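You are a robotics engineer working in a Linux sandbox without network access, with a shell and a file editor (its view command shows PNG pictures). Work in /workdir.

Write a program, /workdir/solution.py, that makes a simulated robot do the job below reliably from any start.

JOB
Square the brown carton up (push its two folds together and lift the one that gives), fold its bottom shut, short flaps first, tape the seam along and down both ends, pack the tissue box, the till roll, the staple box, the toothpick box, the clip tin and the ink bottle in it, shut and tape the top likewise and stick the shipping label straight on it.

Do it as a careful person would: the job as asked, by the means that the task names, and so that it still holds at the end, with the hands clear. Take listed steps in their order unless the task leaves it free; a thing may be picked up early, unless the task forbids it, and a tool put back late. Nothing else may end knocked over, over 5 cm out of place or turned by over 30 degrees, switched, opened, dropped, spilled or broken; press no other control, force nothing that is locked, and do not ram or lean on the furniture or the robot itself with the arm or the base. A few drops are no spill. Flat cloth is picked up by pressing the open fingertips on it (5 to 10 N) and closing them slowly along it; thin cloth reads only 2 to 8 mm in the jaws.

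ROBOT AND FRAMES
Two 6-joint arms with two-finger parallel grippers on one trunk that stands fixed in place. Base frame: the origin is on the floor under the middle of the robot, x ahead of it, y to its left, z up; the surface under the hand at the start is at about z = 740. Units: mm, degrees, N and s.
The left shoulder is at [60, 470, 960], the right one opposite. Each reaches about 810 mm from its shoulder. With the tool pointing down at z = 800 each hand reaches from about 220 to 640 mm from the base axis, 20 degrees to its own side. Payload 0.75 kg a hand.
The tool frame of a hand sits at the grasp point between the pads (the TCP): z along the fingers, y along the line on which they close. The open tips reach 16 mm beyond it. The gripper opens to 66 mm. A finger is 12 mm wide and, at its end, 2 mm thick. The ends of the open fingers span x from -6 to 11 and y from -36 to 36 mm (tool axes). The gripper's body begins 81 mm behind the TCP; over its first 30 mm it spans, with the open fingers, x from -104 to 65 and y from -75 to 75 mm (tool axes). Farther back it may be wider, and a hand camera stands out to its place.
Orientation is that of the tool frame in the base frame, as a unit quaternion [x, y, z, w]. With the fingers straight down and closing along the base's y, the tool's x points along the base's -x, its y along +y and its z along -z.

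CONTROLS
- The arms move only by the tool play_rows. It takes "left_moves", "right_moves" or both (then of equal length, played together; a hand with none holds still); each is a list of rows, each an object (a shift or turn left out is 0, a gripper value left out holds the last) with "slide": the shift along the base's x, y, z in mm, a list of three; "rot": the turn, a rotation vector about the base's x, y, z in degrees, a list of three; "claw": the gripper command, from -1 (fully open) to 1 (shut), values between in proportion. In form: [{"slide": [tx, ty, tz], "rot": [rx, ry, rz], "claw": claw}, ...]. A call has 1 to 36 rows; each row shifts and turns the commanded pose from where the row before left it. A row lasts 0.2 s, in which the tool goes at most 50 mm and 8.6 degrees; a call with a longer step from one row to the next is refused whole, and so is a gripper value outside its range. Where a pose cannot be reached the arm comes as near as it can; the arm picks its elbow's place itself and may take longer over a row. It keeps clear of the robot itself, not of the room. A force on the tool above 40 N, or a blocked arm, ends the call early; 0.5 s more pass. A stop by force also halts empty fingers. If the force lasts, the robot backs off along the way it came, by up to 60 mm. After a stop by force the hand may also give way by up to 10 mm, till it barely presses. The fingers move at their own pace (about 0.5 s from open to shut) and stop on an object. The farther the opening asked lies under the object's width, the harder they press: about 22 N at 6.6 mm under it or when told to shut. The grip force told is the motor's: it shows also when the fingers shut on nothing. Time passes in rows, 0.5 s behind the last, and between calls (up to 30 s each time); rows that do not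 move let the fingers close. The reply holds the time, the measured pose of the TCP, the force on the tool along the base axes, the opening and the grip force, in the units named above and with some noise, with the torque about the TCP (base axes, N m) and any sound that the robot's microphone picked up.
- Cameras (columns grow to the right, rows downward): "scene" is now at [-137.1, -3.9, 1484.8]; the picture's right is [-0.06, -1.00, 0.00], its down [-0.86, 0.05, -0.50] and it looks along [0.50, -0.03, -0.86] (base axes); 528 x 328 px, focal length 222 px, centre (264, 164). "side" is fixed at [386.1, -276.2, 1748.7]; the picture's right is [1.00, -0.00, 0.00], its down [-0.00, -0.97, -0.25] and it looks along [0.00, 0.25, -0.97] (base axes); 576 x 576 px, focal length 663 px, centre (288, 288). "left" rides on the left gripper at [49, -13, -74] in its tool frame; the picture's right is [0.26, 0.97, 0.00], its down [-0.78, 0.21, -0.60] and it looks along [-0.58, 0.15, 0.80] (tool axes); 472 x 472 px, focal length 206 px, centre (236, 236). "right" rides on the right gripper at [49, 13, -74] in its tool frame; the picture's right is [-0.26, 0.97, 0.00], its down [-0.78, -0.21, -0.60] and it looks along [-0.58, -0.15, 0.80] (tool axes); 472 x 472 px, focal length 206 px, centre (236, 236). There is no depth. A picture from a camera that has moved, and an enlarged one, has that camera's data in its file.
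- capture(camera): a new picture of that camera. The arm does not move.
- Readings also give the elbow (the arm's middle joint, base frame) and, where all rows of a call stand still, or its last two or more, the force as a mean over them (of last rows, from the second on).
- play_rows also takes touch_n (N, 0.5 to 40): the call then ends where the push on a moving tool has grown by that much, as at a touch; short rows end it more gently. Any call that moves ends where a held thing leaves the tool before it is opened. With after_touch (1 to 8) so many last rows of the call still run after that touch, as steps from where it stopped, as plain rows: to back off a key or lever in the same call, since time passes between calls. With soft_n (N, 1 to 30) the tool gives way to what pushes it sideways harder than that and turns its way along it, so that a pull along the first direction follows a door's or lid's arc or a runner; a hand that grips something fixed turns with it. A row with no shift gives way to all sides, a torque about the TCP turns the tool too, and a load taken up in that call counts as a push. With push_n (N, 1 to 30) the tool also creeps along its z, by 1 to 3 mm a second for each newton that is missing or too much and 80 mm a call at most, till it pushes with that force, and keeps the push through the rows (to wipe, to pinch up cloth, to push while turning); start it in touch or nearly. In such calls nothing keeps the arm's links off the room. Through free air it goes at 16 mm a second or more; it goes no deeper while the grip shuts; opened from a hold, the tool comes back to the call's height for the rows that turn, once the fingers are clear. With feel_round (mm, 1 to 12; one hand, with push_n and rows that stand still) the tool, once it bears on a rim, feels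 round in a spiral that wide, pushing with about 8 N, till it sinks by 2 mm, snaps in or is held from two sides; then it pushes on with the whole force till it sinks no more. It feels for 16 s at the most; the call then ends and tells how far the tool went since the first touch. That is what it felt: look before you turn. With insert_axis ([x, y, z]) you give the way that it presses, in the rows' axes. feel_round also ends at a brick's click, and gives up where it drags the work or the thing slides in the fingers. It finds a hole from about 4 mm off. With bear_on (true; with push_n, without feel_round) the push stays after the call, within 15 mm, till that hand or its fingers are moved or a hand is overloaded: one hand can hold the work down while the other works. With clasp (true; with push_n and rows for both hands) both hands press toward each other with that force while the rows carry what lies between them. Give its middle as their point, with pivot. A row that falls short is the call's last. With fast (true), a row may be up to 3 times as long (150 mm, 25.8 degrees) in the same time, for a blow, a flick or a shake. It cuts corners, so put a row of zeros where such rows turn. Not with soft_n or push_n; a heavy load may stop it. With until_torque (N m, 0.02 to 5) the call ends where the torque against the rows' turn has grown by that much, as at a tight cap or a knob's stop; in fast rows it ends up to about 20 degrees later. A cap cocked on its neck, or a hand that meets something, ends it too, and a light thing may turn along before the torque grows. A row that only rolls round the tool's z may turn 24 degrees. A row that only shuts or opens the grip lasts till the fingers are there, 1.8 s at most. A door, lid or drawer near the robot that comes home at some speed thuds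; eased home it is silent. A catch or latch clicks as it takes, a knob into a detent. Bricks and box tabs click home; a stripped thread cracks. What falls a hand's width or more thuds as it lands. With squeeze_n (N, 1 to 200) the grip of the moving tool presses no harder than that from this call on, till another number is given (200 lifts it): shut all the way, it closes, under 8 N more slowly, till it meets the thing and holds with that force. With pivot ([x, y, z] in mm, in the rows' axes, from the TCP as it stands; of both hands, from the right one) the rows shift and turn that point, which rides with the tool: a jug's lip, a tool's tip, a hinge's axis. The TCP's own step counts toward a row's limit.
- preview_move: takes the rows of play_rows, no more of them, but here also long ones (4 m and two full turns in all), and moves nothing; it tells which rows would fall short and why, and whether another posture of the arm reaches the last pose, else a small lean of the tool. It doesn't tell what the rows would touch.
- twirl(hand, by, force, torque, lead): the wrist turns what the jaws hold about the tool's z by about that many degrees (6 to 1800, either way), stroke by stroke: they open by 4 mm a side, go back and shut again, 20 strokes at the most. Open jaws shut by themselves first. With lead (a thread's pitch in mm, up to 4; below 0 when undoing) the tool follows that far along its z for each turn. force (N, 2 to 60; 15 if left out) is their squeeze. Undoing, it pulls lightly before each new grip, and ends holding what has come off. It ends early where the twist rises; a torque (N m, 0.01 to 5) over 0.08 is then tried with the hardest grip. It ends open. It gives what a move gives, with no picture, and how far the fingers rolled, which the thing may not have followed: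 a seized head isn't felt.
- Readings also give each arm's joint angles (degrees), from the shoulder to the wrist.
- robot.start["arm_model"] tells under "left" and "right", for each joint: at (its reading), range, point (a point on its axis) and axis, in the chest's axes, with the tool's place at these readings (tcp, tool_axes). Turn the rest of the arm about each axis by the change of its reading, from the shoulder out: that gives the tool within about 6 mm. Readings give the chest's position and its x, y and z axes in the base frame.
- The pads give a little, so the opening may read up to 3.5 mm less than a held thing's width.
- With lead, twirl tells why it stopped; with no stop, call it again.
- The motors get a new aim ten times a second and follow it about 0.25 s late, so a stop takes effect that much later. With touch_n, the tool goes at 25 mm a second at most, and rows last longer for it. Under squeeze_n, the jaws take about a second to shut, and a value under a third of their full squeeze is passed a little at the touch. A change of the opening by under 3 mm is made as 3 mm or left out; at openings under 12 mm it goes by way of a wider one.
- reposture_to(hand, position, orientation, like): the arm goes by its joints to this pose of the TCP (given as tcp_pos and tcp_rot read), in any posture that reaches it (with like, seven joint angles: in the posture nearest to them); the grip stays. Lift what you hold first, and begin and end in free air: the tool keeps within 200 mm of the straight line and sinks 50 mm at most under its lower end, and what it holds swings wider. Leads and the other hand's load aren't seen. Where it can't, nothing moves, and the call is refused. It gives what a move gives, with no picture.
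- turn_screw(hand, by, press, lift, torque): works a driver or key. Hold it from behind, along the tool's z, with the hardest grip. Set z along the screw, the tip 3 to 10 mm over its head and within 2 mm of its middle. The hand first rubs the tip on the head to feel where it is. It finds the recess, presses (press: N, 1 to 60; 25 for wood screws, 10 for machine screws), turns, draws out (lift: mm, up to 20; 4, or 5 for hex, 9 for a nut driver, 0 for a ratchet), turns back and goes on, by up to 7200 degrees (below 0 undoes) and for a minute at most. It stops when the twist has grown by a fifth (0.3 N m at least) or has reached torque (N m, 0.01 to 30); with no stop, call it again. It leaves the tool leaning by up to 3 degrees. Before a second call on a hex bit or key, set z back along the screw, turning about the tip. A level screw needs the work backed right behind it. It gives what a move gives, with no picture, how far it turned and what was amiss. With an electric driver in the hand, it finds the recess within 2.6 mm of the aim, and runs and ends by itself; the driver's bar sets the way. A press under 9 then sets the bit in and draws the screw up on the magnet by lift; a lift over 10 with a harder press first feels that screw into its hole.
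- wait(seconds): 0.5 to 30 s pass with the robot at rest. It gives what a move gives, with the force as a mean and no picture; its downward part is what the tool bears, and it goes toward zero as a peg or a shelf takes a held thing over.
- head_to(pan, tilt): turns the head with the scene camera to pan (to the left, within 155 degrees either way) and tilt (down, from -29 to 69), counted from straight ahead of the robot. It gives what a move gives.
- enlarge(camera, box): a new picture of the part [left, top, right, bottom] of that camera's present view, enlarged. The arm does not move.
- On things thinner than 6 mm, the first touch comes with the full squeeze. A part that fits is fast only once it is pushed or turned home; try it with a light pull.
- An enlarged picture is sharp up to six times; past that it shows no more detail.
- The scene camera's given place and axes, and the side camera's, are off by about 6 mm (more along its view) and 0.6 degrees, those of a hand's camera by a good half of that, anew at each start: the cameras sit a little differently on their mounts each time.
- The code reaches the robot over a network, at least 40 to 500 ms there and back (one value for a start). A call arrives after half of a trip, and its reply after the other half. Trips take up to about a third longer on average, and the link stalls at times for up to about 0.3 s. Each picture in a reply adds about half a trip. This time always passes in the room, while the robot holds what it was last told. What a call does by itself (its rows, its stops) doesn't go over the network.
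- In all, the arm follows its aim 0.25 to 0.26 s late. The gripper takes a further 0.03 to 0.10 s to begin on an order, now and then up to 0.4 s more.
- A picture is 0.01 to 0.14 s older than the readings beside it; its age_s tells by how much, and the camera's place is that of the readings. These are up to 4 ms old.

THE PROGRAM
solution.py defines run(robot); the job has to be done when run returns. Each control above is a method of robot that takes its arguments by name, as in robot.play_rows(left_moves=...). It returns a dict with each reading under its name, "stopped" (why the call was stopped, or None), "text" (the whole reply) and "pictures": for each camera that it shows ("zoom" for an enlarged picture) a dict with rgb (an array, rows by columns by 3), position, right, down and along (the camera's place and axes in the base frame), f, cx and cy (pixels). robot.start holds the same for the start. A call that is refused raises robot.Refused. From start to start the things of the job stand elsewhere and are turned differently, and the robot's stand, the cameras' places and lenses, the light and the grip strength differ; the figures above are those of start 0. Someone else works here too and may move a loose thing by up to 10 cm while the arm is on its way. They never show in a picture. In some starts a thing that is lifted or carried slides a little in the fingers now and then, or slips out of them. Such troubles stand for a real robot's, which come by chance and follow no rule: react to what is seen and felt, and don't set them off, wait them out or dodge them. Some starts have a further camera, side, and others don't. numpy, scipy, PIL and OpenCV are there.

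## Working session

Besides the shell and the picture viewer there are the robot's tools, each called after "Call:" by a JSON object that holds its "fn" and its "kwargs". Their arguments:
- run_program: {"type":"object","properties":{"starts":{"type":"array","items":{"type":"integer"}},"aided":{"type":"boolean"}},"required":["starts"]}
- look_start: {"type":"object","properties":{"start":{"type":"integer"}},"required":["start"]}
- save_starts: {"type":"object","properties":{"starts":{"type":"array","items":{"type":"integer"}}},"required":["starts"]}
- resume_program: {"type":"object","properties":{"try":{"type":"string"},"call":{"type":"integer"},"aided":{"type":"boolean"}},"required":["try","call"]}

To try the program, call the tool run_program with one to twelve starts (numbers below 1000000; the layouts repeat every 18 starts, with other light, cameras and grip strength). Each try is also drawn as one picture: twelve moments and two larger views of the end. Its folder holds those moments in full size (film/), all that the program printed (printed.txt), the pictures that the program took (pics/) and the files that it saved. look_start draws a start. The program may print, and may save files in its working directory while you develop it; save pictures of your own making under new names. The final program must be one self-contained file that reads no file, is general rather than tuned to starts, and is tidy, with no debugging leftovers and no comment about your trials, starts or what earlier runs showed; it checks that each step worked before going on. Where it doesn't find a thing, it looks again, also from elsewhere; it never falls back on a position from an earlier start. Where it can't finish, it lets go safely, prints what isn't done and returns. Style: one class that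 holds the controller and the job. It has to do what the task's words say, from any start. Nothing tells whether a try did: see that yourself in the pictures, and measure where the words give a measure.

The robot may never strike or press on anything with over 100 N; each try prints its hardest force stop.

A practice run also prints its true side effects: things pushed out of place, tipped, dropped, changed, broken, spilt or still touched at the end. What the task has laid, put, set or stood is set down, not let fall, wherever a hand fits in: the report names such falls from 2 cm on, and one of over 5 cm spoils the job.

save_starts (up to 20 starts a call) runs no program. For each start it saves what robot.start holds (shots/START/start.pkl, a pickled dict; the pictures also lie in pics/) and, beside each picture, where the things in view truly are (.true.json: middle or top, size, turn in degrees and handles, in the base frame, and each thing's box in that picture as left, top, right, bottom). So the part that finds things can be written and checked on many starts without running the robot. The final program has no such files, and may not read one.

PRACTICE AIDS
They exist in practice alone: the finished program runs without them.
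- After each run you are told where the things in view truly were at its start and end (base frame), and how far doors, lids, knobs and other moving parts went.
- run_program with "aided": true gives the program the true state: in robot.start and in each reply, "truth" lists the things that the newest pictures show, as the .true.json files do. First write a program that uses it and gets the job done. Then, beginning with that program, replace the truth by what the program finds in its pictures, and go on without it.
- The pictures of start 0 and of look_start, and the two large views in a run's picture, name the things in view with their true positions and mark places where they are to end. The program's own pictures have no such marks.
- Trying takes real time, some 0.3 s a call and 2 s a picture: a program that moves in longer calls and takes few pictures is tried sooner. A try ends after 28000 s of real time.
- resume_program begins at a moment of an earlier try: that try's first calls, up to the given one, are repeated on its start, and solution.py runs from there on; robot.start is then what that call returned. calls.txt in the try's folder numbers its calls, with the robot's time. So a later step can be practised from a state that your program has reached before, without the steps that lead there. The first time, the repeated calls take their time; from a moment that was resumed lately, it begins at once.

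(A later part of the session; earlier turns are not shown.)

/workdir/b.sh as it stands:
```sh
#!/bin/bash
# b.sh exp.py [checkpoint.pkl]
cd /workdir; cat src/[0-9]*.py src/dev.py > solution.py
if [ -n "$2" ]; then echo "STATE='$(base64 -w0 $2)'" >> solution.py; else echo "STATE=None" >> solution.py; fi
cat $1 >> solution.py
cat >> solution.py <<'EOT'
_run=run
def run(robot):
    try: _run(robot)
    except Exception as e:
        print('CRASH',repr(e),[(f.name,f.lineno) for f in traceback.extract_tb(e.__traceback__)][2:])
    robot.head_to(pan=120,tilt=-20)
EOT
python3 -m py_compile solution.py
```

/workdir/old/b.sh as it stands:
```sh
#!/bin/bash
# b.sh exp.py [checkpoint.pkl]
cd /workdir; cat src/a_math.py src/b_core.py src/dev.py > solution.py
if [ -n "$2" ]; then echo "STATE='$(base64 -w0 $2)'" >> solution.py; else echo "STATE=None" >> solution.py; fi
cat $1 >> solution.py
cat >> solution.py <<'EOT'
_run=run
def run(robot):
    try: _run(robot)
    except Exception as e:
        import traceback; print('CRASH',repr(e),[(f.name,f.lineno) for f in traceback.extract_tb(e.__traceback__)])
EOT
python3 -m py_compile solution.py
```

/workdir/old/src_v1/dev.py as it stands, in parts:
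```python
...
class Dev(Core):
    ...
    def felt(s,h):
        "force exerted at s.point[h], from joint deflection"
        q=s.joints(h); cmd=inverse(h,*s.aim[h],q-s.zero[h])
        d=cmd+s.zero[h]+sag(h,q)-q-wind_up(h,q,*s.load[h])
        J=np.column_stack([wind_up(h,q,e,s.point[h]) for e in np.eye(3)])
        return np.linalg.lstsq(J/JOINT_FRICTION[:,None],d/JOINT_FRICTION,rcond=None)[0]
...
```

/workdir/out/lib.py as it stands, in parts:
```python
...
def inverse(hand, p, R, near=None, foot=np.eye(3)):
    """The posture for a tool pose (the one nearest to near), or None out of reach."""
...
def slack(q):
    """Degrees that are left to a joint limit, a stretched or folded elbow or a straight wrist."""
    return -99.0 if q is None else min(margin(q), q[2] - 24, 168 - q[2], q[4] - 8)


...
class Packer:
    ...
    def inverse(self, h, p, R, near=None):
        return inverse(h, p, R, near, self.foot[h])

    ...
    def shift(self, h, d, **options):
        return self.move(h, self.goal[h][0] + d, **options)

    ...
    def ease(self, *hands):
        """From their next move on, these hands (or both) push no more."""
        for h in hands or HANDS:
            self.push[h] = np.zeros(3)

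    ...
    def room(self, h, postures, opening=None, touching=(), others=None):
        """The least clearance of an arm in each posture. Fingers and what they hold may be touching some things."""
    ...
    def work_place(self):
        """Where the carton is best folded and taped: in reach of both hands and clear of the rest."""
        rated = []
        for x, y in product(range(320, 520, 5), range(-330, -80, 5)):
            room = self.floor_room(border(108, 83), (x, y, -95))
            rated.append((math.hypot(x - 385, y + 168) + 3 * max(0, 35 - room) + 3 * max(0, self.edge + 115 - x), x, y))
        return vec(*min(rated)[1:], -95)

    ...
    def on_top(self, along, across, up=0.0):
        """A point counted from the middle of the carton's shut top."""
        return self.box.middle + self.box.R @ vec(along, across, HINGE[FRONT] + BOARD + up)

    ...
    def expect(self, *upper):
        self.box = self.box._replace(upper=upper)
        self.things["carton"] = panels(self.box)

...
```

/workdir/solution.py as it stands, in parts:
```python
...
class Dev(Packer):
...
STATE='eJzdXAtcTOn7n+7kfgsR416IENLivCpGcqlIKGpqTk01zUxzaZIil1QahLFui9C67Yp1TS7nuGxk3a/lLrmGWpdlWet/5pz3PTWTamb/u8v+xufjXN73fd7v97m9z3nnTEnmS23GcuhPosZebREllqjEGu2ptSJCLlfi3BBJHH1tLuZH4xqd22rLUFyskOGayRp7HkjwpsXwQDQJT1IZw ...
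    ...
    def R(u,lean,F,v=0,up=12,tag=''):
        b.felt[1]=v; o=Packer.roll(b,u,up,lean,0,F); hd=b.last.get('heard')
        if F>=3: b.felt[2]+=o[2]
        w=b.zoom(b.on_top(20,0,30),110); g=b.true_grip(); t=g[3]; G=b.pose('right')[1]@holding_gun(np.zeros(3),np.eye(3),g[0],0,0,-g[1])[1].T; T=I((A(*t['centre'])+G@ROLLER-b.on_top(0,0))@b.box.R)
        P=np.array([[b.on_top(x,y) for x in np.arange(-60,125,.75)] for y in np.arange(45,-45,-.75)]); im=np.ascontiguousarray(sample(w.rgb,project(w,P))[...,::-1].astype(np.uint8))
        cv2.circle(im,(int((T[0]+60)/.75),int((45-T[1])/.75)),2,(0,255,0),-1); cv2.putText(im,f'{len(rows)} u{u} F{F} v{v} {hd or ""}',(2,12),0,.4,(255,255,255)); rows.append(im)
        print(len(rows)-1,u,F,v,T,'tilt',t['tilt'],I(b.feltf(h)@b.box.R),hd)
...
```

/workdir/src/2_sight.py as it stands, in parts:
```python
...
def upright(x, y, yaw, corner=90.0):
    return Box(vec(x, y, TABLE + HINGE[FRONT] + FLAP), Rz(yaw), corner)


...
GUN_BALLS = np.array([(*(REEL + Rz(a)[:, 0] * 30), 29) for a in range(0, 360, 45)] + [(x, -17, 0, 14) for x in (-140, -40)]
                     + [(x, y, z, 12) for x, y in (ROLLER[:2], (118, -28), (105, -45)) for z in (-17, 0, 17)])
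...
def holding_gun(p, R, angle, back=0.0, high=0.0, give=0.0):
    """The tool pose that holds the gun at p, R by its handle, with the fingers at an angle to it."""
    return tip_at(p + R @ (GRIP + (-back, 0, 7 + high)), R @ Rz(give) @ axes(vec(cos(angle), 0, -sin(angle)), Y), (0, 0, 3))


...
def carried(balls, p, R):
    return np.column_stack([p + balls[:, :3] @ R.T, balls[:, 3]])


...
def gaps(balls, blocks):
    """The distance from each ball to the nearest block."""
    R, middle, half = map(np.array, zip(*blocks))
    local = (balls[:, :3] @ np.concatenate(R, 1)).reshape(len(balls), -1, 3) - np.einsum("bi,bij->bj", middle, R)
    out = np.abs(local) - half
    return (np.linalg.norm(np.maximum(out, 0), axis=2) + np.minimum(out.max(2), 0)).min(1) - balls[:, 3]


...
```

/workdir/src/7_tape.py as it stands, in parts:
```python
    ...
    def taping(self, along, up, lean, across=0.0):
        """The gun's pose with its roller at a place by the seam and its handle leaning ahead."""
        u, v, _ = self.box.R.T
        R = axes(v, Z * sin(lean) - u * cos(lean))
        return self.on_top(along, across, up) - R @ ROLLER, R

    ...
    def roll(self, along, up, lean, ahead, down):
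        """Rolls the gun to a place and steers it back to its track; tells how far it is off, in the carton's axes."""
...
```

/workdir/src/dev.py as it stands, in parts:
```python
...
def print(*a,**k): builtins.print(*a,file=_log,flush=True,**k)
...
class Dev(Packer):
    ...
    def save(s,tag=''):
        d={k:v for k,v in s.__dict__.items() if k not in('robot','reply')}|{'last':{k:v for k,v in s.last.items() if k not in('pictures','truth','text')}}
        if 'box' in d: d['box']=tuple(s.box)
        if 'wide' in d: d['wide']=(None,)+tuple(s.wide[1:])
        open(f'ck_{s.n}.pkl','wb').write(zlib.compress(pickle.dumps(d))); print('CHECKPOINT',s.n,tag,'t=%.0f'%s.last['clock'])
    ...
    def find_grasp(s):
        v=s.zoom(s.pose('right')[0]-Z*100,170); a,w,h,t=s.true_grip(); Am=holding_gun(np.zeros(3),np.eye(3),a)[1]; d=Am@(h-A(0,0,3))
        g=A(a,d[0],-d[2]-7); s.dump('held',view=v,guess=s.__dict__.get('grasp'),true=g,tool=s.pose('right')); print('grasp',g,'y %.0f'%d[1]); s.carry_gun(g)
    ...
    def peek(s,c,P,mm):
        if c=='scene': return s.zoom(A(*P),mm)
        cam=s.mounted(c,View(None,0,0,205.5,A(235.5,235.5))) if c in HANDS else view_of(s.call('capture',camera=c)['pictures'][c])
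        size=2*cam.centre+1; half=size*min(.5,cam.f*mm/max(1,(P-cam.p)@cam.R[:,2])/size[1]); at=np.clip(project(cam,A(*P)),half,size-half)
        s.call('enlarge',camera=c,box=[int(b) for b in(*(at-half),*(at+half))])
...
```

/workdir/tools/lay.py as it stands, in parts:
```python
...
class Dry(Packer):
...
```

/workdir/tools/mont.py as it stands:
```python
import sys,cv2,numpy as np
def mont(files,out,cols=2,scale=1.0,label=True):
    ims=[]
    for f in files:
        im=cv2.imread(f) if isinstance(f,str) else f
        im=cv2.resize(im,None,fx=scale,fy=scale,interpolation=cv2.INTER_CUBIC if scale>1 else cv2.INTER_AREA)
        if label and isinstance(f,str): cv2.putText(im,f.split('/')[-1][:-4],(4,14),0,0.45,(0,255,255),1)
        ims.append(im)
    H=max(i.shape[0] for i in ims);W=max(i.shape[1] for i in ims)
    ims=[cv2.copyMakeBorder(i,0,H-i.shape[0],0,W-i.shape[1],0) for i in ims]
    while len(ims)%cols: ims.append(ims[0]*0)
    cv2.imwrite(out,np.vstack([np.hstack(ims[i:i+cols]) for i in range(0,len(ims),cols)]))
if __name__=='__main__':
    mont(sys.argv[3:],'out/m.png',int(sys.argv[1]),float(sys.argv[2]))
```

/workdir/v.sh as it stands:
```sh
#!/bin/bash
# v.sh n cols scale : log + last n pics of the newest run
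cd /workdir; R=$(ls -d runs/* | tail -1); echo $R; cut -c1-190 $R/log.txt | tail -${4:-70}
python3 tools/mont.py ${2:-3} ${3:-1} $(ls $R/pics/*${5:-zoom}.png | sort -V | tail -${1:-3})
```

```bash
cd /workdir && cat src/7_tape.py src/dev.py e.py
```

```text
    # ---- taping ----

    def taping(self, along, up, lean, across=0.0):
        """The gun's pose with its roller at a place by the seam and its handle leaning ahead."""
        u, v, _ = self.box.R.T
        R = axes(v, Z * sin(lean) - u * cos(lean))
        return self.on_top(along, across, up) - R @ ROLLER, R

    def gun_angle(self, guns):
        """The angle of the fingers to the gun's handle at which the hand reaches all along the seam."""
        ways = [(-angle / 4, [holding_gun(*gun, angle) for gun in guns], angle) for angle in range(-60, -19, 5)]
        return self.choose("right", "the start of the seam", ways, touching=("carton",), others=[PARK], opening=22)

    def hold_seam(self, places, beside):
        """The left hand presses both long flaps down, clear of some postures of the right arm."""
        (u, v, _), ways = self.box.R.T, []
        for along, off, tilt, flip in product(places, range(0, 71, 10), (45, 50, 55, 60), (1, -1)):
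            pose = tip_at(self.on_top(along, 0), Rz(off) @ leaning(u, tilt, flip * v), (6 * flip, 0, TIP))
            ways.append((off / 10 + tilt / 5, [pose] * len(beside), pose))
        pose = self.choose("left", "the seam", ways, least=-8, opening=66, touching=("carton",), others=beside)
        self.go("left", moved(pose, 30 * Z), 66)
        self.settle("left", within=3)
        self.move("left", *moved(pose, 2 * Z), step=8)
        self.push["left"] = -13 * Z
        self.stay("left")

    def leave_seam(self, h):
        self.ease(h)
        self.move(h, *backed(moved(self.goal[h], 25 * Z), 30))

    def raising(self, pitch, angle, spin):
        """The tool poses that take the lying gun by its handle and stand it on its nose."""
        p, R = vec(*self.gun[:2], TABLE + 37), Rz(self.gun[2])
        poses = []
        for part in np.linspace(0, 1, 10):
            G = R @ Rz(spin * part ** 2) @ Ry(90 * part)
            nose = p + R @ (NOSE - X * min(60, 120 * part))
            poses.append(holding_gun(nose - G @ NOSE, G, pitch + (angle - pitch) * part))
        return poses

    def take_gun(self, angle):
        ways = []
        for pitch, spin in product((60, 70, 80), (0, 20, 40)):
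            poses = self.raising(pitch, angle, spin)
            ways.append((pitch / 10 + spin / 20, poses + [moved(poses[-1], 60 * Z)], poses))
        self.way_up = self.choose("right", "the tape gun", ways, opening=60, touching=("gun", "table", "tape gun board"))
        self.go("right", backed(self.way_up[0], 50), 60)
        self.settle("right", within=3)
        self.move("right", *self.way_up[0], step=12)
        self.settle("right")
        if not 17 < self.grip("right", 0) < 26:
            return False
        del self.things["gun"]
        self.follow({"right": self.way_up[1:6]}, step=14)
        self.push["right"] = -3 * Z
        self.follow({"right": self.way_up[6:]}, step=14, hold=1)
        self.settle("right", within=2, tries=1)
        p, R = holding_gun(np.zeros(3), np.eye(3), angle)
        self.held["right"], self.point["right"] = carried(GUN_BALLS, -p @ R, R.T), (ROLLER - p) @ R
        self.load["right"], self.angle = (4 * Z, (vec(20, 0, 0) - p) @ R), angle
        self.ease("right")
        self.shift("right", 60 * Z, step=15)
        return True

    def carry_gun(self, grasp):
        p, R = holding_gun(np.zeros(3), np.eye(3), *grasp)
        self.held["right"], self.point["right"] = carried(GUN_BALLS, -p @ R, R.T), (ROLLER - p) @ R
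        self.load["right"], self.grasp = (GUN_WEIGHT * Z, (GUN_MIDDLE - p) @ R), grasp

    def roll(self, along, up, lean, ahead, down):
        """Rolls the gun to a place and steers it back to its track; tells how far it is off, in the carton's axes."""
        push, (p, G) = vec(ahead, 0, -down), self.taping(along, up, lean)
        self.push["right"] = self.box.R @ push
        twist = np.cross(ROLLER - GRIP, self.push["right"] @ G) + np.cross(GUN_MIDDLE - GRIP, GUN_WEIGHT * G[2])
        tcp, R = holding_gun(p, G, *self.grasp, 1 + twist[2] / 400)
        self.point["right"] = (p + G @ ROLLER - tcp) @ R
        if self.move("right", tcp + self.box.R @ (self.felt + self.steer), R, step=5, swing=1.2):
            raise Trouble("the tape gun was stopped")
        off = (self.tip("right") - self.on_top(along, 0, up)) @ self.box.R - self.felt
        self.steer = np.clip(self.steer - 0.6 * off * (push == 0), -15, 15)
        return off

    def start_tape(self):
        """Rolls the tape up the left end and onto the seam, feeling for the wall and its upper edge."""
        way = [holding_gun(*self.taping(*step), *self.grasp) for step in PASSING]
        self.go("right", way[0])
        self.settle("right", within=2)
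        self.follow({"right": way[1:4]}, step=18)
        self.settle("right", within=2)
        self.follow({"right": way[4:]}, step=18)
        self.settle("right", within=1)
        self.felt, self.steer = np.zeros(3), np.zeros(3)
        for step in UP_THE_END:
            self.felt[0] += self.roll(*step)[0]
        self.felt[0] = np.clip(self.felt[0], -5, 5)
        for step in OVER_THE_EDGE:
            self.roll(*step)
        for step in ONTO_THE_SEAM:
            self.felt[2] += self.roll(*step)[2]
        if self.felt[2] < -12:
            raise Trouble("the gun's roller is not on the seam")

    def tape_seam(self):
        self.start_tape()
        self.ease("left")
        self.follow({"left": [moved(self.goal["left"], self.box.R @ by) for by in ((0, -15, 45), (0, -100, 45), (-220, -100, 45))]})
        for step in ALONG_THE_SEAM:
            self.felt[2] += self.roll(*step)[2]
        self.hold_seam((-70,), [self.posture["right"]])
        self.end_tape()

    def end_tape(self):
        for step in DOWN_THE_END:
            self.felt += self.roll(*step) * (step[4] == 0, 0, step[3] == 0)
        for lean in (55, 46, 39, 32, 25):
            self.roll(120.5, -72, lean, -3, 0)
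            if "snap" in str(self.last.get("heard")):
                break
        self.ease("right")
        self.shift("right", self.box.R @ (35, 0, 10))

    def get_ready(self):
        guns = [self.taping(*step) for step in PASSING] + [self.taping(*step[:3]) for step in UP_THE_END + ONTO_THE_SEAM]
        angle = self.gun_angle(guns)
        self.things["taping"] = [block for gun in guns for block in gun_blocks(*gun)]
        self.hold_seam(range(-20, 21, 10), [self.posture["right"]] + [self.inverse("right", *holding_gun(*g, angle)) for g in guns])
        del self.things["taping"]
        self.leave_seam("right")
        return angle


import builtins, pickle, base64, json, traceback, zlib
np.set_printoptions(precision=1,suppress=True,linewidth=200)
_log=open('log.txt','w')
def print(*a,**k): builtins.print(*a,file=_log,flush=True,**k)
A=vec
I=lambda v:np.round(v).astype(int)
def pack_view(v): return (np.clip(v.rgb+.5,0,255).astype(np.uint8),)+tuple(v[1:])
EDGE=[230,260,230,245,320,240,255,290,260,245,240,270,280,260,235,245,300,240]
LAY=[(420,-77),(485,-79),(441,-155),(462,-31),(518,-66),(490,-182),(452,-121),(503,-135),(492,-126),(449,-75),(480,-128),(516,-139),(506,-128),(510,-205),(451,-81),(455,-93),(538,-184),(493,-114)]
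SIDES=('front','right','back','left')
def true_box(truth,near):
    T={t['name'][13:]:t for t in truth if t['name'].startswith('brown carton')}
    now=lambda n,d=0:T.get(n,{}).get('now',d)
    cs=[now(n,None) for n in('left wall','right wall')]+[180-now('back wall') if 'back wall' in T else None]; cs=[c for c in cs if c is not None]
    corner=np.mean(cs) if cs else 90.
    up,lo=(tuple(now(f'{k} {e} flap',d) for k in SIDES) for e,d in(('bottom',0),('top',0)))
    names=[n for k in SIDES for n in((k+' wall' if k!='front' else ''),k+' bottom flap',k+' top flap')]
    def res(x,R0):
        R=turn(x[3:6])@R0; P=panels(Box(x[:3],R,x[6],up,lo)); o=[[(x[6]-corner)*(3 if cs else .01)]]
        for i,n in enumerate(names):
            if n in T:
                o.append(P[i][1]-T[n]['centre'])
                if 'axis' in T[n]: o.append(60*np.cross(P[i][0][:,0 if i%3 else 2],T[n]['axis']))
        return np.concatenate(o)
    f,R0=min(((least_squares(res,np.r_[near.middle,0,0,0,corner],args=(near.R@M,)),near.R@M) for M in(np.eye(3),Rx(180),Ry(180),Rz(180))),key=lambda c:c[0].cost)
    x=f.x; R=turn(x[3:6])@R0; c=x[6]; sw=lambda a,o:tuple(a[i] for i in o)
    bs=[Box(x[:3],R,c,up,lo),Box(x[:3],R@Rz(180),c,sw(up,(2,3,0,1)),sw(lo,(2,3,0,1))),Box(x[:3],R@Rx(180),180-c,sw(lo,(2,1,0,3)),sw(up,(2,1,0,3))),Box(x[:3],R@Ry(180),180-c,sw(lo,(0,3,2,1)),sw(up,(0,3,2,1)))]
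    return min(bs,key=lambda b:norm(turn_of(b.R@near.R.T)))
class Dev(Packer):
    n=0
    def __init__(s,robot,state=None):
        s.reply=robot.start; s.known={}
        if state:
            s.robot=robot; s.__dict__.update(pickle.loads(zlib.decompress(base64.b64decode(state))))
            s.things.pop('red tape gun',0)
            if 'box' in s.__dict__: s.box=Box(*s.box)
            if 'wide' in s.__dict__: s.wide=View(*s.wide)
            if 'left_tcp_pos' in robot.start: s.last=robot.start
        else: super().__init__(robot)
        for t in robot.start.get('truth',[]): s.known[t['name']]=t
    def call(s,name,**k):
        r=super().call(name,**k); s.n+=1; s.reply=r
        if r.get('stopped'): print(f'   [{s.n}] STOP',r['stopped'][:110])
        if r.get('heard') and r['heard']!='rip': print(f'   [{s.n}] HEARD',r['heard'])
        for l in r.get('text','').split('\n'):
            if 'out of reach' in l: print(f'   [{s.n}]',l[:170])
        for t in r.get('truth',[]): s.known[t['name']]=t
        return r
    def save(s,tag=''):
        d={k:v for k,v in s.__dict__.items() if k not in('robot','reply')}|{'last':{k:v for k,v in s.last.items() if k not in('pictures','truth','text')}}
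        if 'box' in d: d['box']=tuple(s.box)
        if 'wide' in d: d['wide']=(None,)+tuple(s.wide[1:])
        open(f'ck_{s.n}.pkl','wb').write(zlib.compress(pickle.dumps(d))); print('CHECKPOINT',s.n,tag,'t=%.0f'%s.last['clock'])
    def dump(s,tag,**d):
        d={k:pack_view(v) if isinstance(v,View) else v for k,v in d.items()}
        pickle.dump(d|{'truth':s.reply.get('truth'),'known':s.known,'q':{h:s.joints(h) for h in HANDS},'open':{h:s.opening(h) for h in HANDS}},open(f'd_{s.n:04d}_{tag}.pkl','wb'))
    def thing(s,name): return s.known.get(name)
    def cs(s):
        T={t['name']:t for t in s.reply.get('truth',[])}; o=''
        for n in('brown carton','brown carton inside'):
            if n in T: t=T[n]; o+=f"{n[13:15]}{I(t.get('centre',t.get('top')))} yaw={t['yaw']:.0f} tilt={t.get('tilt')} "; break
        for n,t in sorted(T.items()):
            if 'now' in t and abs(t['now']-90)>2.5 and abs(t['now'])>2.5: o+=''.join(w[0].upper() if i==0 else w[0] for i,w in enumerate(n.split()[2:4]))+f"={t['now']:.0f} "
        print('      ',o)
    def ts(s,name):
        t=[t for t in s.reply.get('truth',[]) if t['name']==name]; print('      ',t and {k:v for k,v in t[0].items() if k not in('box','size')})
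    def true_grip(s):
        t=[t for t in s.reply.get('truth',[]) if t['name']=='red tape gun']
        if not t: return None
        p,R=s.pose('right'); c,h=(A(*t[0]['centre'])-p)@R,(A(*t[0]['handles'][0])-p)@R; d=c-h
        a=np.degrees(np.arctan2(-d[0],d[2])); w=np.degrees(np.arcsin(d[1]/norm(d)))-10
        return a,w,h+3.6*unit(d*(1,0,1)),t[0]
    def gs(s):
        g=s.true_grip()
        if g and s.opening('right')<30 and norm(g[2])<60:
            print('       gun angle %.0f wag %.0f grip'%g[:2],I(g[2]),'tilt',g[3]['tilt'],'roller',I((s.tip('right')-s.on_top(0,0))@s.box.R),'low',g[3]['foot_top_z'][0],'op %.1f'%s.opening('right'))
    def find_grasp(s):
        v=s.zoom(s.pose('right')[0]-Z*100,170); a,w,h,t=s.true_grip(); Am=holding_gun(np.zeros(3),np.eye(3),a)[1]; d=Am@(h-A(0,0,3))
        g=A(a,d[0],-d[2]-7); s.dump('held',view=v,guess=s.__dict__.get('grasp'),true=g,tool=s.pose('right')); print('grasp',g,'y %.0f'%d[1]); s.carry_gun(g)
    def true_roller(s):
        s.call('capture',camera='scene'); g=s.true_grip()
        if not g: return ''
        t=g[3]; R=s.pose('right')[1]; G=R@holding_gun(np.zeros(3),np.eye(3),g[0],0,0,-g[1])[1].T
        return f"TRUE {I((A(*t['centre'])+G@ROLLER-s.on_top(0,0))@s.box.R)} a={g[0]:.0f} wag={g[1]:.0f} tilt={t['tilt']} lean={np.degrees(np.arcsin(G[2,1])):.0f} yaw={np.degrees(G[:,2]@s.box.R[:,0]):.0f}"
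    def roll(s,*a):
        o=super().roll(*a); heard=s.last.get('heard'); print(f'[{s.n}]',*a,'off',I(o),'felt',I(s.felt),'steer',I(s.steer),s.true_roller() if s.watch else '',heard or ''); s.last['heard']=heard; return o
    watch=False
    def peek(s,c,P,mm):
        if c=='scene': return s.zoom(A(*P),mm)
        cam=s.mounted(c,View(None,0,0,205.5,A(235.5,235.5))) if c in HANDS else view_of(s.call('capture',camera=c)['pictures'][c])
        size=2*cam.centre+1; half=size*min(.5,cam.f*mm/max(1,(P-cam.p)@cam.R[:,2])/size[1]); at=np.clip(project(cam,A(*P)),half,size-half)
        s.call('enlarge',camera=c,box=[int(b) for b in(*(at-half),*(at+half))])
    def feltf(s,h):
        q=s.joints(h); cmd=inverse(h,*s.aim[h],q-s.zero[h])
        d=cmd+s.zero[h]+sag(h,q)-q-wind_up(h,q,*s.load[h])
        J=np.column_stack([wind_up(h,q,e,s.point[h]) for e in np.eye(3)])
        return np.linalg.lstsq(J/JOINT_FRICTION[:,None],d/JOINT_FRICTION,rcond=None)[0]
    def show(s,tag='',hs=HANDS,C=np.eye(3)):
        o=f'[{s.n}] {tag}'
        for h in hs:
            p,R=s.pose(h); gp,gR=s.goal[h]
            try: f=I(s.feltf(h)@C)
            except Exception: f=None
            o+=f' | {h[0]} e={I((p+R@s.point[h]-gp-gR@s.point[h])@C)} r={norm(turn_of(R@gR.T)):.0f} f={f} op={s.opening(h):.0f}'
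        print(o)
    def adjust(s,place,sightings):
        0 and s.dump('cal',place=place,mount=dict(s.mount),sightings=[(c,q,pack_view(v),(r[0][1:],r[1])) for c,q,v,r in sightings])
        super().adjust(place,sightings); print('views',len(sightings),'flat',s.flat)
    def true_survey(s):
        for tag,P in (('goods',A(490,s.flat[1]+310,770)),('gun',A(440,s.flat[1]-390,770))): s.dump(tag,view=s.zoom(P,220),wide=s.mounted('scene',s.wide))
        for n,t in s.known.items():
            if 'size' in t and 'centre' in t and 'carton' not in n and n!='red tape gun': s.things[n]=[(Rz(t['yaw']),A(*t['centre']),A(*t['size'])/2)]
        for g in('till roll','clip tin','ink bottle'): t=s.known[g]; s.things[g]=round_thing(*t['centre'][:2],t['size'][0]/2,t['size'][2],748)
        s.edge=EDGE[int(np.argmin([norm(s.flat[:2]-p) for p in LAY]))]
        t=s.known['red tape gun']; G,C=A(*t['centre']),Rz(t['yaw']); s.gun=A(*G[:2],t['yaw'])
        s.things['gun']=[(C,G+C@A(-93,-17,0),A(65,11,20)),(C,G+C@A(125,-35,0),A(30,28,29))]+[(C@Rz(a),G+C@A(43,7.5,0),A(53,22,29)) for a in(0,45,90,135)]
    def find_flat(s):
        s.dump('flat',view=s.zoom(A(*s.flat[:2],740)+Rz(s.flat[2])[:,0]*80,190),guess=s.flat); b=true_box(s.reply['truth'],lying(*s.flat)); f=A(*panels(b)[0][1][:2],heading(b.R[:,0]))
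        print(f'[{s.n}] flat',f,'off',f-s.flat); s.flat=f; s.things['carton']=flat_carton(*f)
    def find_box(s):
        v=s.zoom(s.box.middle,210); b=true_box(s.reply['truth'],s.box)
        if min(s.box.lower)>80: b=b._replace(lower=s.box.lower)
        s.dump('box',view=v,guess=tuple(s.box),true=tuple(b),balls=np.vstack([s.balls(h) for h in HANDS]))
        print(f'[{s.n}] box',I(b.middle),'yaw %.0f'%heading(b.R[:,0]),'off',I(b.middle-s.box.middle),I(turn_of(b.R@s.box.R.T)),'corner %.0f'%b.corner,I(b.upper),I(b.lower)); s.box=b; s.things['carton']=panels(b)
    def squeeze(s,place,*a):
        super().squeeze(place,*a)
        if a[0] in(135,): s.show(f'th={a[0]} span={s.span():.0f}',C=Rz(place[2]))
    def prise_open(s,k):
        r=super().prise_open(k); print('prise',k,r); return r
    verbose=False
    def follow(s,paths,*a,**k):
        r=super().follow(paths,*a,**k)
        if s.verbose: s.show(hs=list(paths),C=s.box.R); s.cs(); s.gs()
        return r
def checkpointed(*names):
    for nm in names:
        def f(s,*a,_f=getattr(Dev,nm),_n=nm,**k): s.save(_n); return _f(s,*a,**k)
        setattr(Dev,nm,f)
def verbose(*names):
    for nm in names:
        def f(s,*a,_f=getattr(Dev,nm),**k):
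            Dev.verbose=True
            try: return _f(s,*a,**k)
            finally: Dev.verbose=False
        setattr(Dev,nm,f)
def after(name,f):
    g=getattr(Dev,name)
    def w(s,*a,**k): r=g(s,*a,**k); f(s); return r
    setattr(Dev,name,w)
def run(robot):
    b=Dev(robot,STATE); h='right'
    b.ease("left"); b.follow({"left": [moved(b.goal["left"], b.box.R @ by) for by in ((0, -15, 45), (0, -100, 45), (-220, -100, 45))]})
    b.find_grasp(); b.felt[:]=0; b.steer[:]=(3,7,0); rows=[]
    def R(u,lean,F,v=0,up=12,tag=''):
        b.felt[1]=v; o=Packer.roll(b,u,up,lean,0,F); hd=b.last.get('heard')
        if F>=3: b.felt[2]+=o[2]
        w=b.zoom(b.on_top(20,0,30),110); g=b.true_grip(); t=g[3]; G=b.pose('right')[1]@holding_gun(np.zeros(3),np.eye(3),g[0],0,0,-g[1])[1].T; T=I((A(*t['centre'])+G@ROLLER-b.on_top(0,0))@b.box.R)
        P=np.array([[b.on_top(x,y) for x in np.arange(-60,125,.75)] for y in np.arange(45,-45,-.75)]); im=np.ascontiguousarray(sample(w.rgb,project(w,P))[...,::-1].astype(np.uint8))
        cv2.circle(im,(int((T[0]+60)/.75),int((45-T[1])/.75)),2,(0,255,0),-1); cv2.putText(im,f'{len(rows)} u{u} F{F} v{v} {hd or ""}',(2,12),0,.4,(255,255,255)); rows.append(im)
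        print(len(rows)-1,u,F,v,T,'tilt',t['tilt'],I(b.feltf(h)@b.box.R),hd)
    for a in ((-60,8,11),(-30,8,11),(-25,20,8),(-15,20,5),(-5,20,4),(5,20,3),(15,20,2),(15,20,7),(25,20,7),(25,20,0,0,20),(45,20,0,0,20),(45,20,2),(45,20,7),(52,20,7),(60,20,7,5),(68,20,7,10),(76,20,7,14),(84,20,7,18),(84,20,7,0),(95,20,7,0)): R(*a)
    cv2.imwrite('tape.png',np.vstack([np.hstack(rows[i:i+4]) for i in range(0,20,4)]))
```

```bash
cd /workdir && cat tools/L.py tools/lay.py /tmp/t3.py; ls runs | tail -8; ls runs/076*/ | head -20
```

```text
import glob,pickle,json,sys,os,time
sys.path.insert(0,'/workdir/tools')
from mont import mont
_src=''.join(open(f).read() for f in sorted(glob.glob('/workdir/src/[0-9]*.py')))
open('/workdir/out/lib.py','w').write(_src)
exec(compile(_src,'/workdir/out/lib.py','exec'))
np.set_printoptions(precision=1,suppress=True,linewidth=200)
A=vec
def bgr(v): return np.ascontiguousarray(np.clip(v.rgb if hasattr(v,'rgb') else v,0,255).astype(np.uint8)[:,:,::-1])
def dots(im,uv,col=(0,255,0),r=1):
    for q in np.reshape(uv,(-1,2)):
        if abs(q).max()<5000: cv2.circle(im,(int(round(q[0]*8)),int(round(q[1]*8))),int(r*8),col,-1,cv2.LINE_AA,3)
    return im
exec(open('/workdir/tools/L.py').read())
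EDGE=[230,260,230,245,320,240,255,290,260,245,240,270,280,260,235,245,300,240]
def truth(n):
    for f in sorted(glob.glob('/workdir/runs/*/d_*_gun.pkl')):
        if int(f.split('start')[1].split('/')[0])%18==n: return pickle.load(open(f,'rb'))['known']
HAVE=sorted({int(f.split('start')[1].split('/')[0])%18 for f in glob.glob('/workdir/runs/*/d_*_gun.pkl')})
class Dry(Packer):
    def __init__(s,n):
        class R: start=pickle.load(open(f'/workdir/shots/{n}/start.pkl','rb'))
        s.dry=False; super().__init__(R); s.dry=True; s.known=K=truth(n); s.jaw={h:66 for h in HANDS}; s.log=[]; s.no=n
        for h in HANDS: s.posture[h]=PARK.copy(); s.goal[h]=s.forward(h,PARK)
        t=K['brown carton inside']; s.flat=A(*(t['top']+Rz(t['yaw'])[:,1]*45)[:2],t['yaw']); s.edge=EDGE[n]
        m=A(*s.flat[:2],0)+Rz(s.flat[2])[:,0]*80; s.things['sheet']=[standing(m[0]+330,m[1],0,(200,600,400))]
        for nm,t in K.items():
            if 'size' in t and 'centre' in t and 'carton' not in nm and nm!='red tape gun': s.things[nm]=[(Rz(t['yaw']),A(*t['centre']),A(*t['size'])/2)]
        for g in('till roll','clip tin','ink bottle'): t=K[g]; s.things[g]=round_thing(*t['centre'][:2],t['size'][0]/2,t['size'][2],748)
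        t=K['red tape gun']; G,C=A(*t['centre']),Rz(t['yaw']); s.gun=A(*G[:2],t['yaw'])
        s.things['gun']=[(C,G+C@A(-93,-17,0),A(65,11,20)),(C,G+C@A(125,-35,0),A(30,28,29))]+[(C@Rz(a),G+C@A(43,7.5,0),A(53,22,29)) for a in(0,45,90,135)]
    def joints(s,h): return s.posture[h] if s.dry else super().joints(h)
    def opening(s,h): return s.jaw[h]
    def play(s,postures,jaws=None,hold=0,**o):
        s.jaw.update(jaws or {})
        for k in range(len(next(iter(postures.values())))):
            for h in postures: s.posture[h]=postures[h][k]
            s.log.append((dict(s.posture),dict(s.jaw),{h:s.balls(h) for h in HANDS}))
        for h in postures: s.goal[h]=s.forward(h,s.posture[h])
    def find_flat(s): s.things['carton']=flat_carton(*s.flat)
    def slide_flat(s,p): f=s.flat; super().slide_flat(p); s.note+=f' slide{np.round(s.flat-f)}'
    def span(s): return max(super().span(),371) if s.tip('right')[2]<760 else super().span()
    note=''
    def report(s,tag='',skip=('carton',)):
        o=f'{s.no:2d} {tag}'
        for h in HANDS:
            qs=[l[0][h] for l in s.log]; k=int(np.argmin([min(margin(q),q[2]-24,abs(q[4])) for q in qs])); q=qs[k]
            B=[l[2][h] for l in s.log]
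            c=min((gaps(np.vstack([x[(20 if nm=='table' else 0):] for x in B]),bs).min(),nm[:7]) for nm,bs in s.things.items() if nm not in skip)
            o+=f' | {h[0]} sl {min(margin(q),q[2]-24,abs(q[4])):3.0f}@{k}/{len(qs)} {np.round(q).astype(int)} q2max {max(q[2] for q in qs):.0f} cl {c[0]:3.0f} {c[1]:7s}'
        d=[]
        for l in s.log:
            a,b=(l[2][h] for h in HANDS); d.append((cdist(a[:,:3],b[:,:3])-a[:,3:]-b[:,3]).min())
        print(' '.join(o.split()),f'arms {min(d):.0f}@{np.argmin(d)}',s.note); s.log=[]; s.note=''
    def find_box(s): s.things['carton']=panels(s.box)
    def grip(s,h,o,**k): super().grip(h,o); return max(o,2)
    def choose(s,h,what,ways,near=None,want=20.,least=0.,**where):
        ways=list(ways)
        try: return super().choose(h,what,ways,near,want,least,**where)
        except Trouble:
            res=[]
            for i,(c,poses,key) in enumerate(ways):
                qs=[near]
                for p in poses: qs.append(s.inverse(h,*p,qs[-1]))
                sl=[slack(q) for q in qs[1:]]; res.append((sum(min(x,3) for x in sl),i,sl,qs[1:]))
            res=sorted(res,key=lambda r:-r[0])[:30]
            if min(res[0][2])>=2:
                rm,r=max(((s.room(h,r[3],**where),r) for r in res if min(r[2])>=2),key=lambda c:c[0].min()); B=s.balls(h,r[3][rm.argmin()],where.get('opening'))
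                print('   way',r[1],'room',rm.astype(int),sorted((int(gaps(B,bs).min()),nm) for nm,bs in s.things.items())[:3])
            else: r=res[0]; print('   way',r[1],'slack',np.array(r[2]).astype(int),r[3][int(np.argmin(r[2]))])
            raise
exec(open('/workdir/tools/lay.py').read())
for n in map(int,sys.argv[1].split(',')) if sys.argv[1]!='all' else HAVE:
    b=Dry(n); b.box=upright(*b.work_place(),76); b.find_box()
    for f in sys.argv[2:]:
        try: exec(f.lstrip('-'))
        except Trouble as e: print(n,f,e); break
        if b.log and f[0]!='-': b.report(f[:14])
        b.log=[]
073_start10
074_start10
075_start10
076_start10
077_start10
078_start10
079_start10
080_start10
calls.txt
ck_276.pkl
ck_289.pkl
ck_301.pkl
d_0258_held.pkl
film
film.png
log.txt
pics
printed.txt
solution.py
```

```bash
cd /workdir && cat > /tmp/a.py <<'E'
exec(open('/workdir/tools/lay.py').read())
for n in (10,4,16,2):
    b=Dry(n); b.box=upright(*b.work_place()); b.expect(90,90,90,90); print(n,b.box.middle)
    for ang in (-40,-48):
      q=None
      for st in ((70,12,20),(92,12,58),(102,12,62),(130,6,66),(132,-22,75),(120,-22,80),(120,-60,80),(120,-60,90),(120,-60,35)):
        q=b.inverse('right',*holding_gun(*b.taping(*st),ang,10,-7),q)
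        print('  ',ang,st,np.round(q),'slack %.0f'%slack(q),'room %.0f'%b.room('right',[q],22)[0], 'gun %.0f'%gaps(carried(GUN_BALLS[:10],*b.taping(*st)),b.things['carton']).min()) if n==10 or slack(q)<12 else 0
E
python3 /tmp/a.py
```

```text
10 [ 385.  -170.   870.5]
   -40 (70, 12, 20) [ 37. -24. 102. -16.  61.  52.] slack 53 room 169 gun 69
   -40 (92, 12, 58) [-32. -31. 135.  70.  68. -28.] slack 33 room 166 gun 64
   -40 (102, 12, 62) [-38. -27. 137.  73.  74. -35.] slack 31 room 168 gun 68
   -40 (130, 6, 66) [-47. -19. 137.  74.  81. -43.] slack 31 room 171 gun 81
   -40 (132, -22, 75) [-52.  -2. 141.  78.  85. -59.] slack 27 room 139 gun 66
   -40 (120, -22, 80) [-52.   4. 143.  81.  87. -64.] slack 25 room 120 gun 58
   -40 (120, -60, 80) [-52.  12. 144.  81.  86. -73.] slack 24 room 97 gun 42
   -40 (120, -60, 90) [-54.  29. 140.  82.  92. -80.] slack 28 room 50 gun 51
   -40 (120, -60, 35) [ -3. -37. 132.  36.  44.  -2.] slack 36 room 163 gun 4
   -48 (70, 12, 20) [ 42. -26. 107. -28.  56.  63.] slack 48 room 168 gun 69
   -48 (92, 12, 58) [-30. -36. 140.  74.  59. -29.] slack 28 room 163 gun 64
   -48 (102, 12, 62) [-37. -32. 142.  78.  66. -36.] slack 26 room 165 gun 68
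   -48 (130, 6, 66) [-47. -23. 142.  80.  75. -45.] slack 26 room 169 gun 81
   -48 (132, -22, 75) [-53.  -6. 147.  85.  81. -62.] slack 21 room 133 gun 66
   -48 (120, -22, 80) [-52.   1. 149.  88.  84. -67.] slack 19 room 113 gun 58
   -48 (120, -60, 80) [-52.  10. 150.  89.  83. -77.] slack 18 room 89 gun 42
   -48 (120, -60, 90) [-54.  28. 146.  89.  90. -84.] slack 22 room 37 gun 51
   -48 (120, -60, 35) [  2. -41. 137.  33.  33.   3.] slack 25 room 160 gun 4
4 [ 435.  -170.   870.5]
16 [ 415.  -175.   870.5]
2 [ 385.  -170.   870.5]
```

```bash
cd /workdir && cat > e.py <<'E'
def run(robot):
    b=Dev(robot,STATE); h='right'; Dev.watch=True
    b.find_grasp(); print(b.felt,b.steer)
    for st in ((92,12,40,0,4),(96,12,58,0,4),(100,12,60,0,3)): b.felt[2]+=np.clip(b.roll(*st)[2],-4,4)
    for st in ((130,14,66,0,0),(138,0,74,0,0),(136,-22,80,0,0),(120.5,-22,80,-1.5,0),(120.5,-22,80,-4,0),(120.5,-32,80,-4,0),(120.5,-42,80,-4,0),(120.5,-52,80,-4,0),(120.5,-60,80,-4,0)):
        o=b.roll(*st)
        if st[3]: b.felt[0]+=o[0]
    b.save(); b.peek('side',b.on_top(108,0,-30),120)
    for lean in (65,52,45,38,31,25):
        b.roll(120.5,-60,lean,-3,0)
        if 'snap' in str(b.last.get('heard')): break
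    b.ease(h); b.shift(h,b.box.R@(35,0,10)); b.shift(h,b.box.R@(60,0,60)); b.save(); b.peek('side',b.on_top(108,0,-30),100)
E
./b.sh e.py runs/076_start10/ck_276.pkl
```

```text
(no output)
```

Call:
{"fn": "resume_program", "kwargs": {"try": "076_start10", "call": 276, "aided": true}}

```text
start 10: the program ran to its end; ended at 556 s after 40 calls; force stops 0; side effects: tc carton back bottom is still touched; tc carton front bottom is still touched; tc gun is still touched; picture: runs/081_start10/film.png
truly, at the start (base frame, mm): tissue box middle [453.0, 236.0, 768.0], turned 7.0 degrees; brown carton inside top [436.0, -119.0, 823.0], turned -101.0 degrees; till roll middle [473.0, 81.0, 776.0], turned -83.0 degrees; staple box middle [357.0, 224.0, 761.0], turned 7.0 degrees; toothpick box middle [377.0, 69.0, 763.0], turned 7.0 degrees; clip tin middle [367.0, 146.0, 762.0], turned -83.0 degrees; ink bottle middle [463.0, 159.0, 779.0], turned -83.0 degrees; shipping label middle [577.0, 173.0, 823.0], turned -83.0 degrees; brown carton left bottom flap middle [399.0, -86.0, 748.0], turned to 0.0 degrees (shut 90.0, open 0.0); brown carton front bottom flap middle [390.0, -110.0, 742.0], turned to 0.0 degrees (shut 90.0, open 0.0); goods board middle [498.0, 163.0, 744.0], turned -83.0 degrees; brown carton left wall middle [485.0, -103.0, 748.0], turned to 2.0 degrees (shut 90.0, open 0.0); brown carton back bottom flap middle [359.0, -267.0, 751.0], turned to 0.0 degrees (shut 90.0, open 0.0); brown carton back wall middle [449.0, -285.0, 751.0], turned to 178.0 degrees (shut 90.0, open 0.0); label feeder middle [603.0, 176.0, 785.0], turned -83.0 degrees; brown carton left top flap middle [570.0, -120.0, 748.0], turned to 0.0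 degrees (shut 90.0, open 0.0)
truly, at the end (base frame, mm): brown carton middle [290.0, -169.0, 871.0], turned -97.0 degrees; tissue box middle [453.0, 238.0, 768.0], turned 7.0 degrees; brown carton inside top [371.0, -179.0, 916.0], turned -97.0 degrees; till roll middle [472.0, 83.0, 776.0], turned -83.0 degrees; staple box middle [357.0, 227.0, 761.0], turned 7.0 degrees; ink bottle middle [462.0, 161.0, 779.0], turned -83.0 degrees; shipping label middle [577.0, 174.0, 823.0], turned -83.0 degrees; brown carton left bottom flap middle [381.0, -112.0, 918.0], turned to 90.0 degrees (shut 90.0, open 0.0); brown carton left wall middle [385.0, -71.0, 871.0], turned to 91.2 degrees (shut 90.0, open 0.0); brown carton back bottom flap middle [413.0, -181.0, 922.0], turned to 90.3 degrees (shut 90.0, open 0.0); brown carton front bottom flap middle [331.0, -174.0, 922.0], turned to 90.3 degrees (shut 90.0, open 0.0); red tape gun middle [340.0, -440.0, 1057.0], turned 79.0 degrees; brown carton back wall middle [453.0, -186.0, 871.0], turned to 88.8 degrees (shut 90.0, open 0.0); brown carton right bottom flap middle [363.0, -243.0, 918.0], turned to 90.0 degrees (shut 90.0, open 0.0); brown carton back top flap middle [452.0, -186.0, 780.0], turned to 1.5 degrees (shut 90.0, open 0.0); brown carton right wall middle [359.0, -283.0, 871.0], turned to 91.2 degrees (shut 90.0, open 0.0)
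truly, parts that move: brown carton left bottom flap turns from 90 (shut) to 0 (open) degrees: 0 at the start, 0 to 90 on the way, 90 at the end; brown carton front bottom flap turns from 90 (shut) to 0 (open) degrees: 0 at the start, 0 to 90.3 on the way, 90.3 at the end; brown carton left wall turns from 90 (shut) to 0 (open) degrees: 2 at the start, 2 to 91.2 on the way, 91.2 at the end; brown carton back bottom flap turns from 90 (shut) to 0 (open) degrees: 0 at the start, 0 to 90.3 on the way, 90.3 at the end; brown carton back wall turns from 90 (shut) to 0 (open) degrees: 178 at the start, 88.8 to 178 on the way, 88.8 at the end; brown carton left top flap turns from 90 (shut) to 0 (open) degrees: 0 at the start, 0 to 0 on the way, 0 at the end; brown carton right bottom flap turns from 90 (shut) to 0 (open) degrees: 90 at the start, 90 to 90 on the way, 90 at the end; brown carton back top flap turns from 90 (shut) to 0 (open) degrees: 1.5 at the start, 1.5 to 1.5 on the way, 1.5 at the end
```

```bash
cd /workdir && ./v.sh 2 2 1
```

```text
runs/081_start10
grasp [-42.5  13.4  -7.9] y -0
[ 0.   0.  -0.4] [-2.5 -2.4 -2. ]
[278] 92 12 40 0 4 off [ 5 -1 -5] felt [0 0 0] steer [-5 -2 -2] TRUE [89  2 11] a=-42 wag=2 tilt=89 lean=41 yaw=0 
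[280] 96 12 58 0 4 off [-2  1 -3] felt [ 0  0 -4] steer [-4 -3 -2] TRUE [88  4 11] a=-42 wag=2 tilt=89 lean=59 yaw=1 rip
[282] 100 12 60 0 3 off [-2  0 -2] felt [ 0  0 -7] steer [-3 -3 -2] TRUE [90  1 13] a=-42 wag=2 tilt=89 lean=63 yaw=0 rip
[284] 130 14 66 0 0 off [-3  2  3] felt [ 0  0 -9] steer [-1 -4 -4] TRUE [121   4  16] a=-42 wag=0 tilt=90 lean=69 yaw=2 
[286] 138 0 74 0 0 off [ 1  2 -1] felt [ 0  0 -9] steer [-2 -6 -3] TRUE [134   3  -1] a=-42 wag=0 tilt=90 lean=77 yaw=2 
[288] 136 -22 80 0 0 off [ 1 -1 -4] felt [ 0  0 -9] steer [-2 -5 -1] TRUE [132   0 -23] a=-42 wag=1 tilt=91 lean=83 yaw=1 
[290] 120.5 -22 80 -1.5 0 off [5 2 0] felt [ 0  0 -9] steer [-2 -7 -1] TRUE [121   2 -24] a=-42 wag=-0 tilt=91 lean=82 yaw=1 rip
[292] 120.5 -22 80 -4 0 off [ 0 -5 -2] felt [ 5  0 -9] steer [-2 -4  0] TRUE [121  -4 -28] a=-42 wag=-1 tilt=91 lean=81 yaw=1 
[294] 120.5 -32 80 -4 0 off [-1 -2  5] felt [ 4  0 -9] steer [-2 -2 -3] TRUE [121   3 -30] a=-41 wag=-1 tilt=92 lean=82 yaw=2 
[296] 120.5 -42 80 -4 0 off [0 1 1] felt [ 4  0 -9] steer [-2 -3 -3] TRUE [121   5 -44] a=-41 wag=-1 tilt=92 lean=82 yaw=2 rip
[298] 120.5 -52 80 -4 0 off [0 0 0] felt [ 4  0 -9] steer [-2 -3 -4] TRUE [121   3 -57] a=-42 wag=-2 tilt=91 lean=82 yaw=1 
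[300] 120.5 -60 80 -4 0 off [ 0  1 -1] felt [ 4  0 -9] steer [-2 -4 -3] TRUE [121   2 -66] a=-42 wag=-2 tilt=92 lean=82 yaw=1 
CHECKPOINT 301  t=535
[304] 120.5 -60 65 -3 0 off [-2  1  2] felt [ 4  0 -9] steer [-2 -4 -4] TRUE [120   7 -65] a=-41 wag=-2 tilt=91 lean=67 yaw=3 
[306] 120.5 -60 52 -3 0 off [-8  2  8] felt [ 4  0 -9] steer [-2 -5 -9] TRUE [122  15 -66] a=-39 wag=-5 tilt=90 lean=52 yaw=4 
[308] 120.5 -60 45 -3 0 off [-9  3  5] felt [ 4  0 -9] steer [ -2  -7 -12] TRUE [122  16 -68] a=-39 wag=-5 tilt=90 lean=46 yaw=5 
   [310] HEARD snap
[310] 120.5 -60 38 -3 0 off [-6 10  6] felt [ 4  0 -9] steer [ -2 -13 -15] TRUE [124  17 -66] a=-41 wag=-5 tilt=88 lean=39 yaw=4 snap
CHECKPOINT 313  t=552
```

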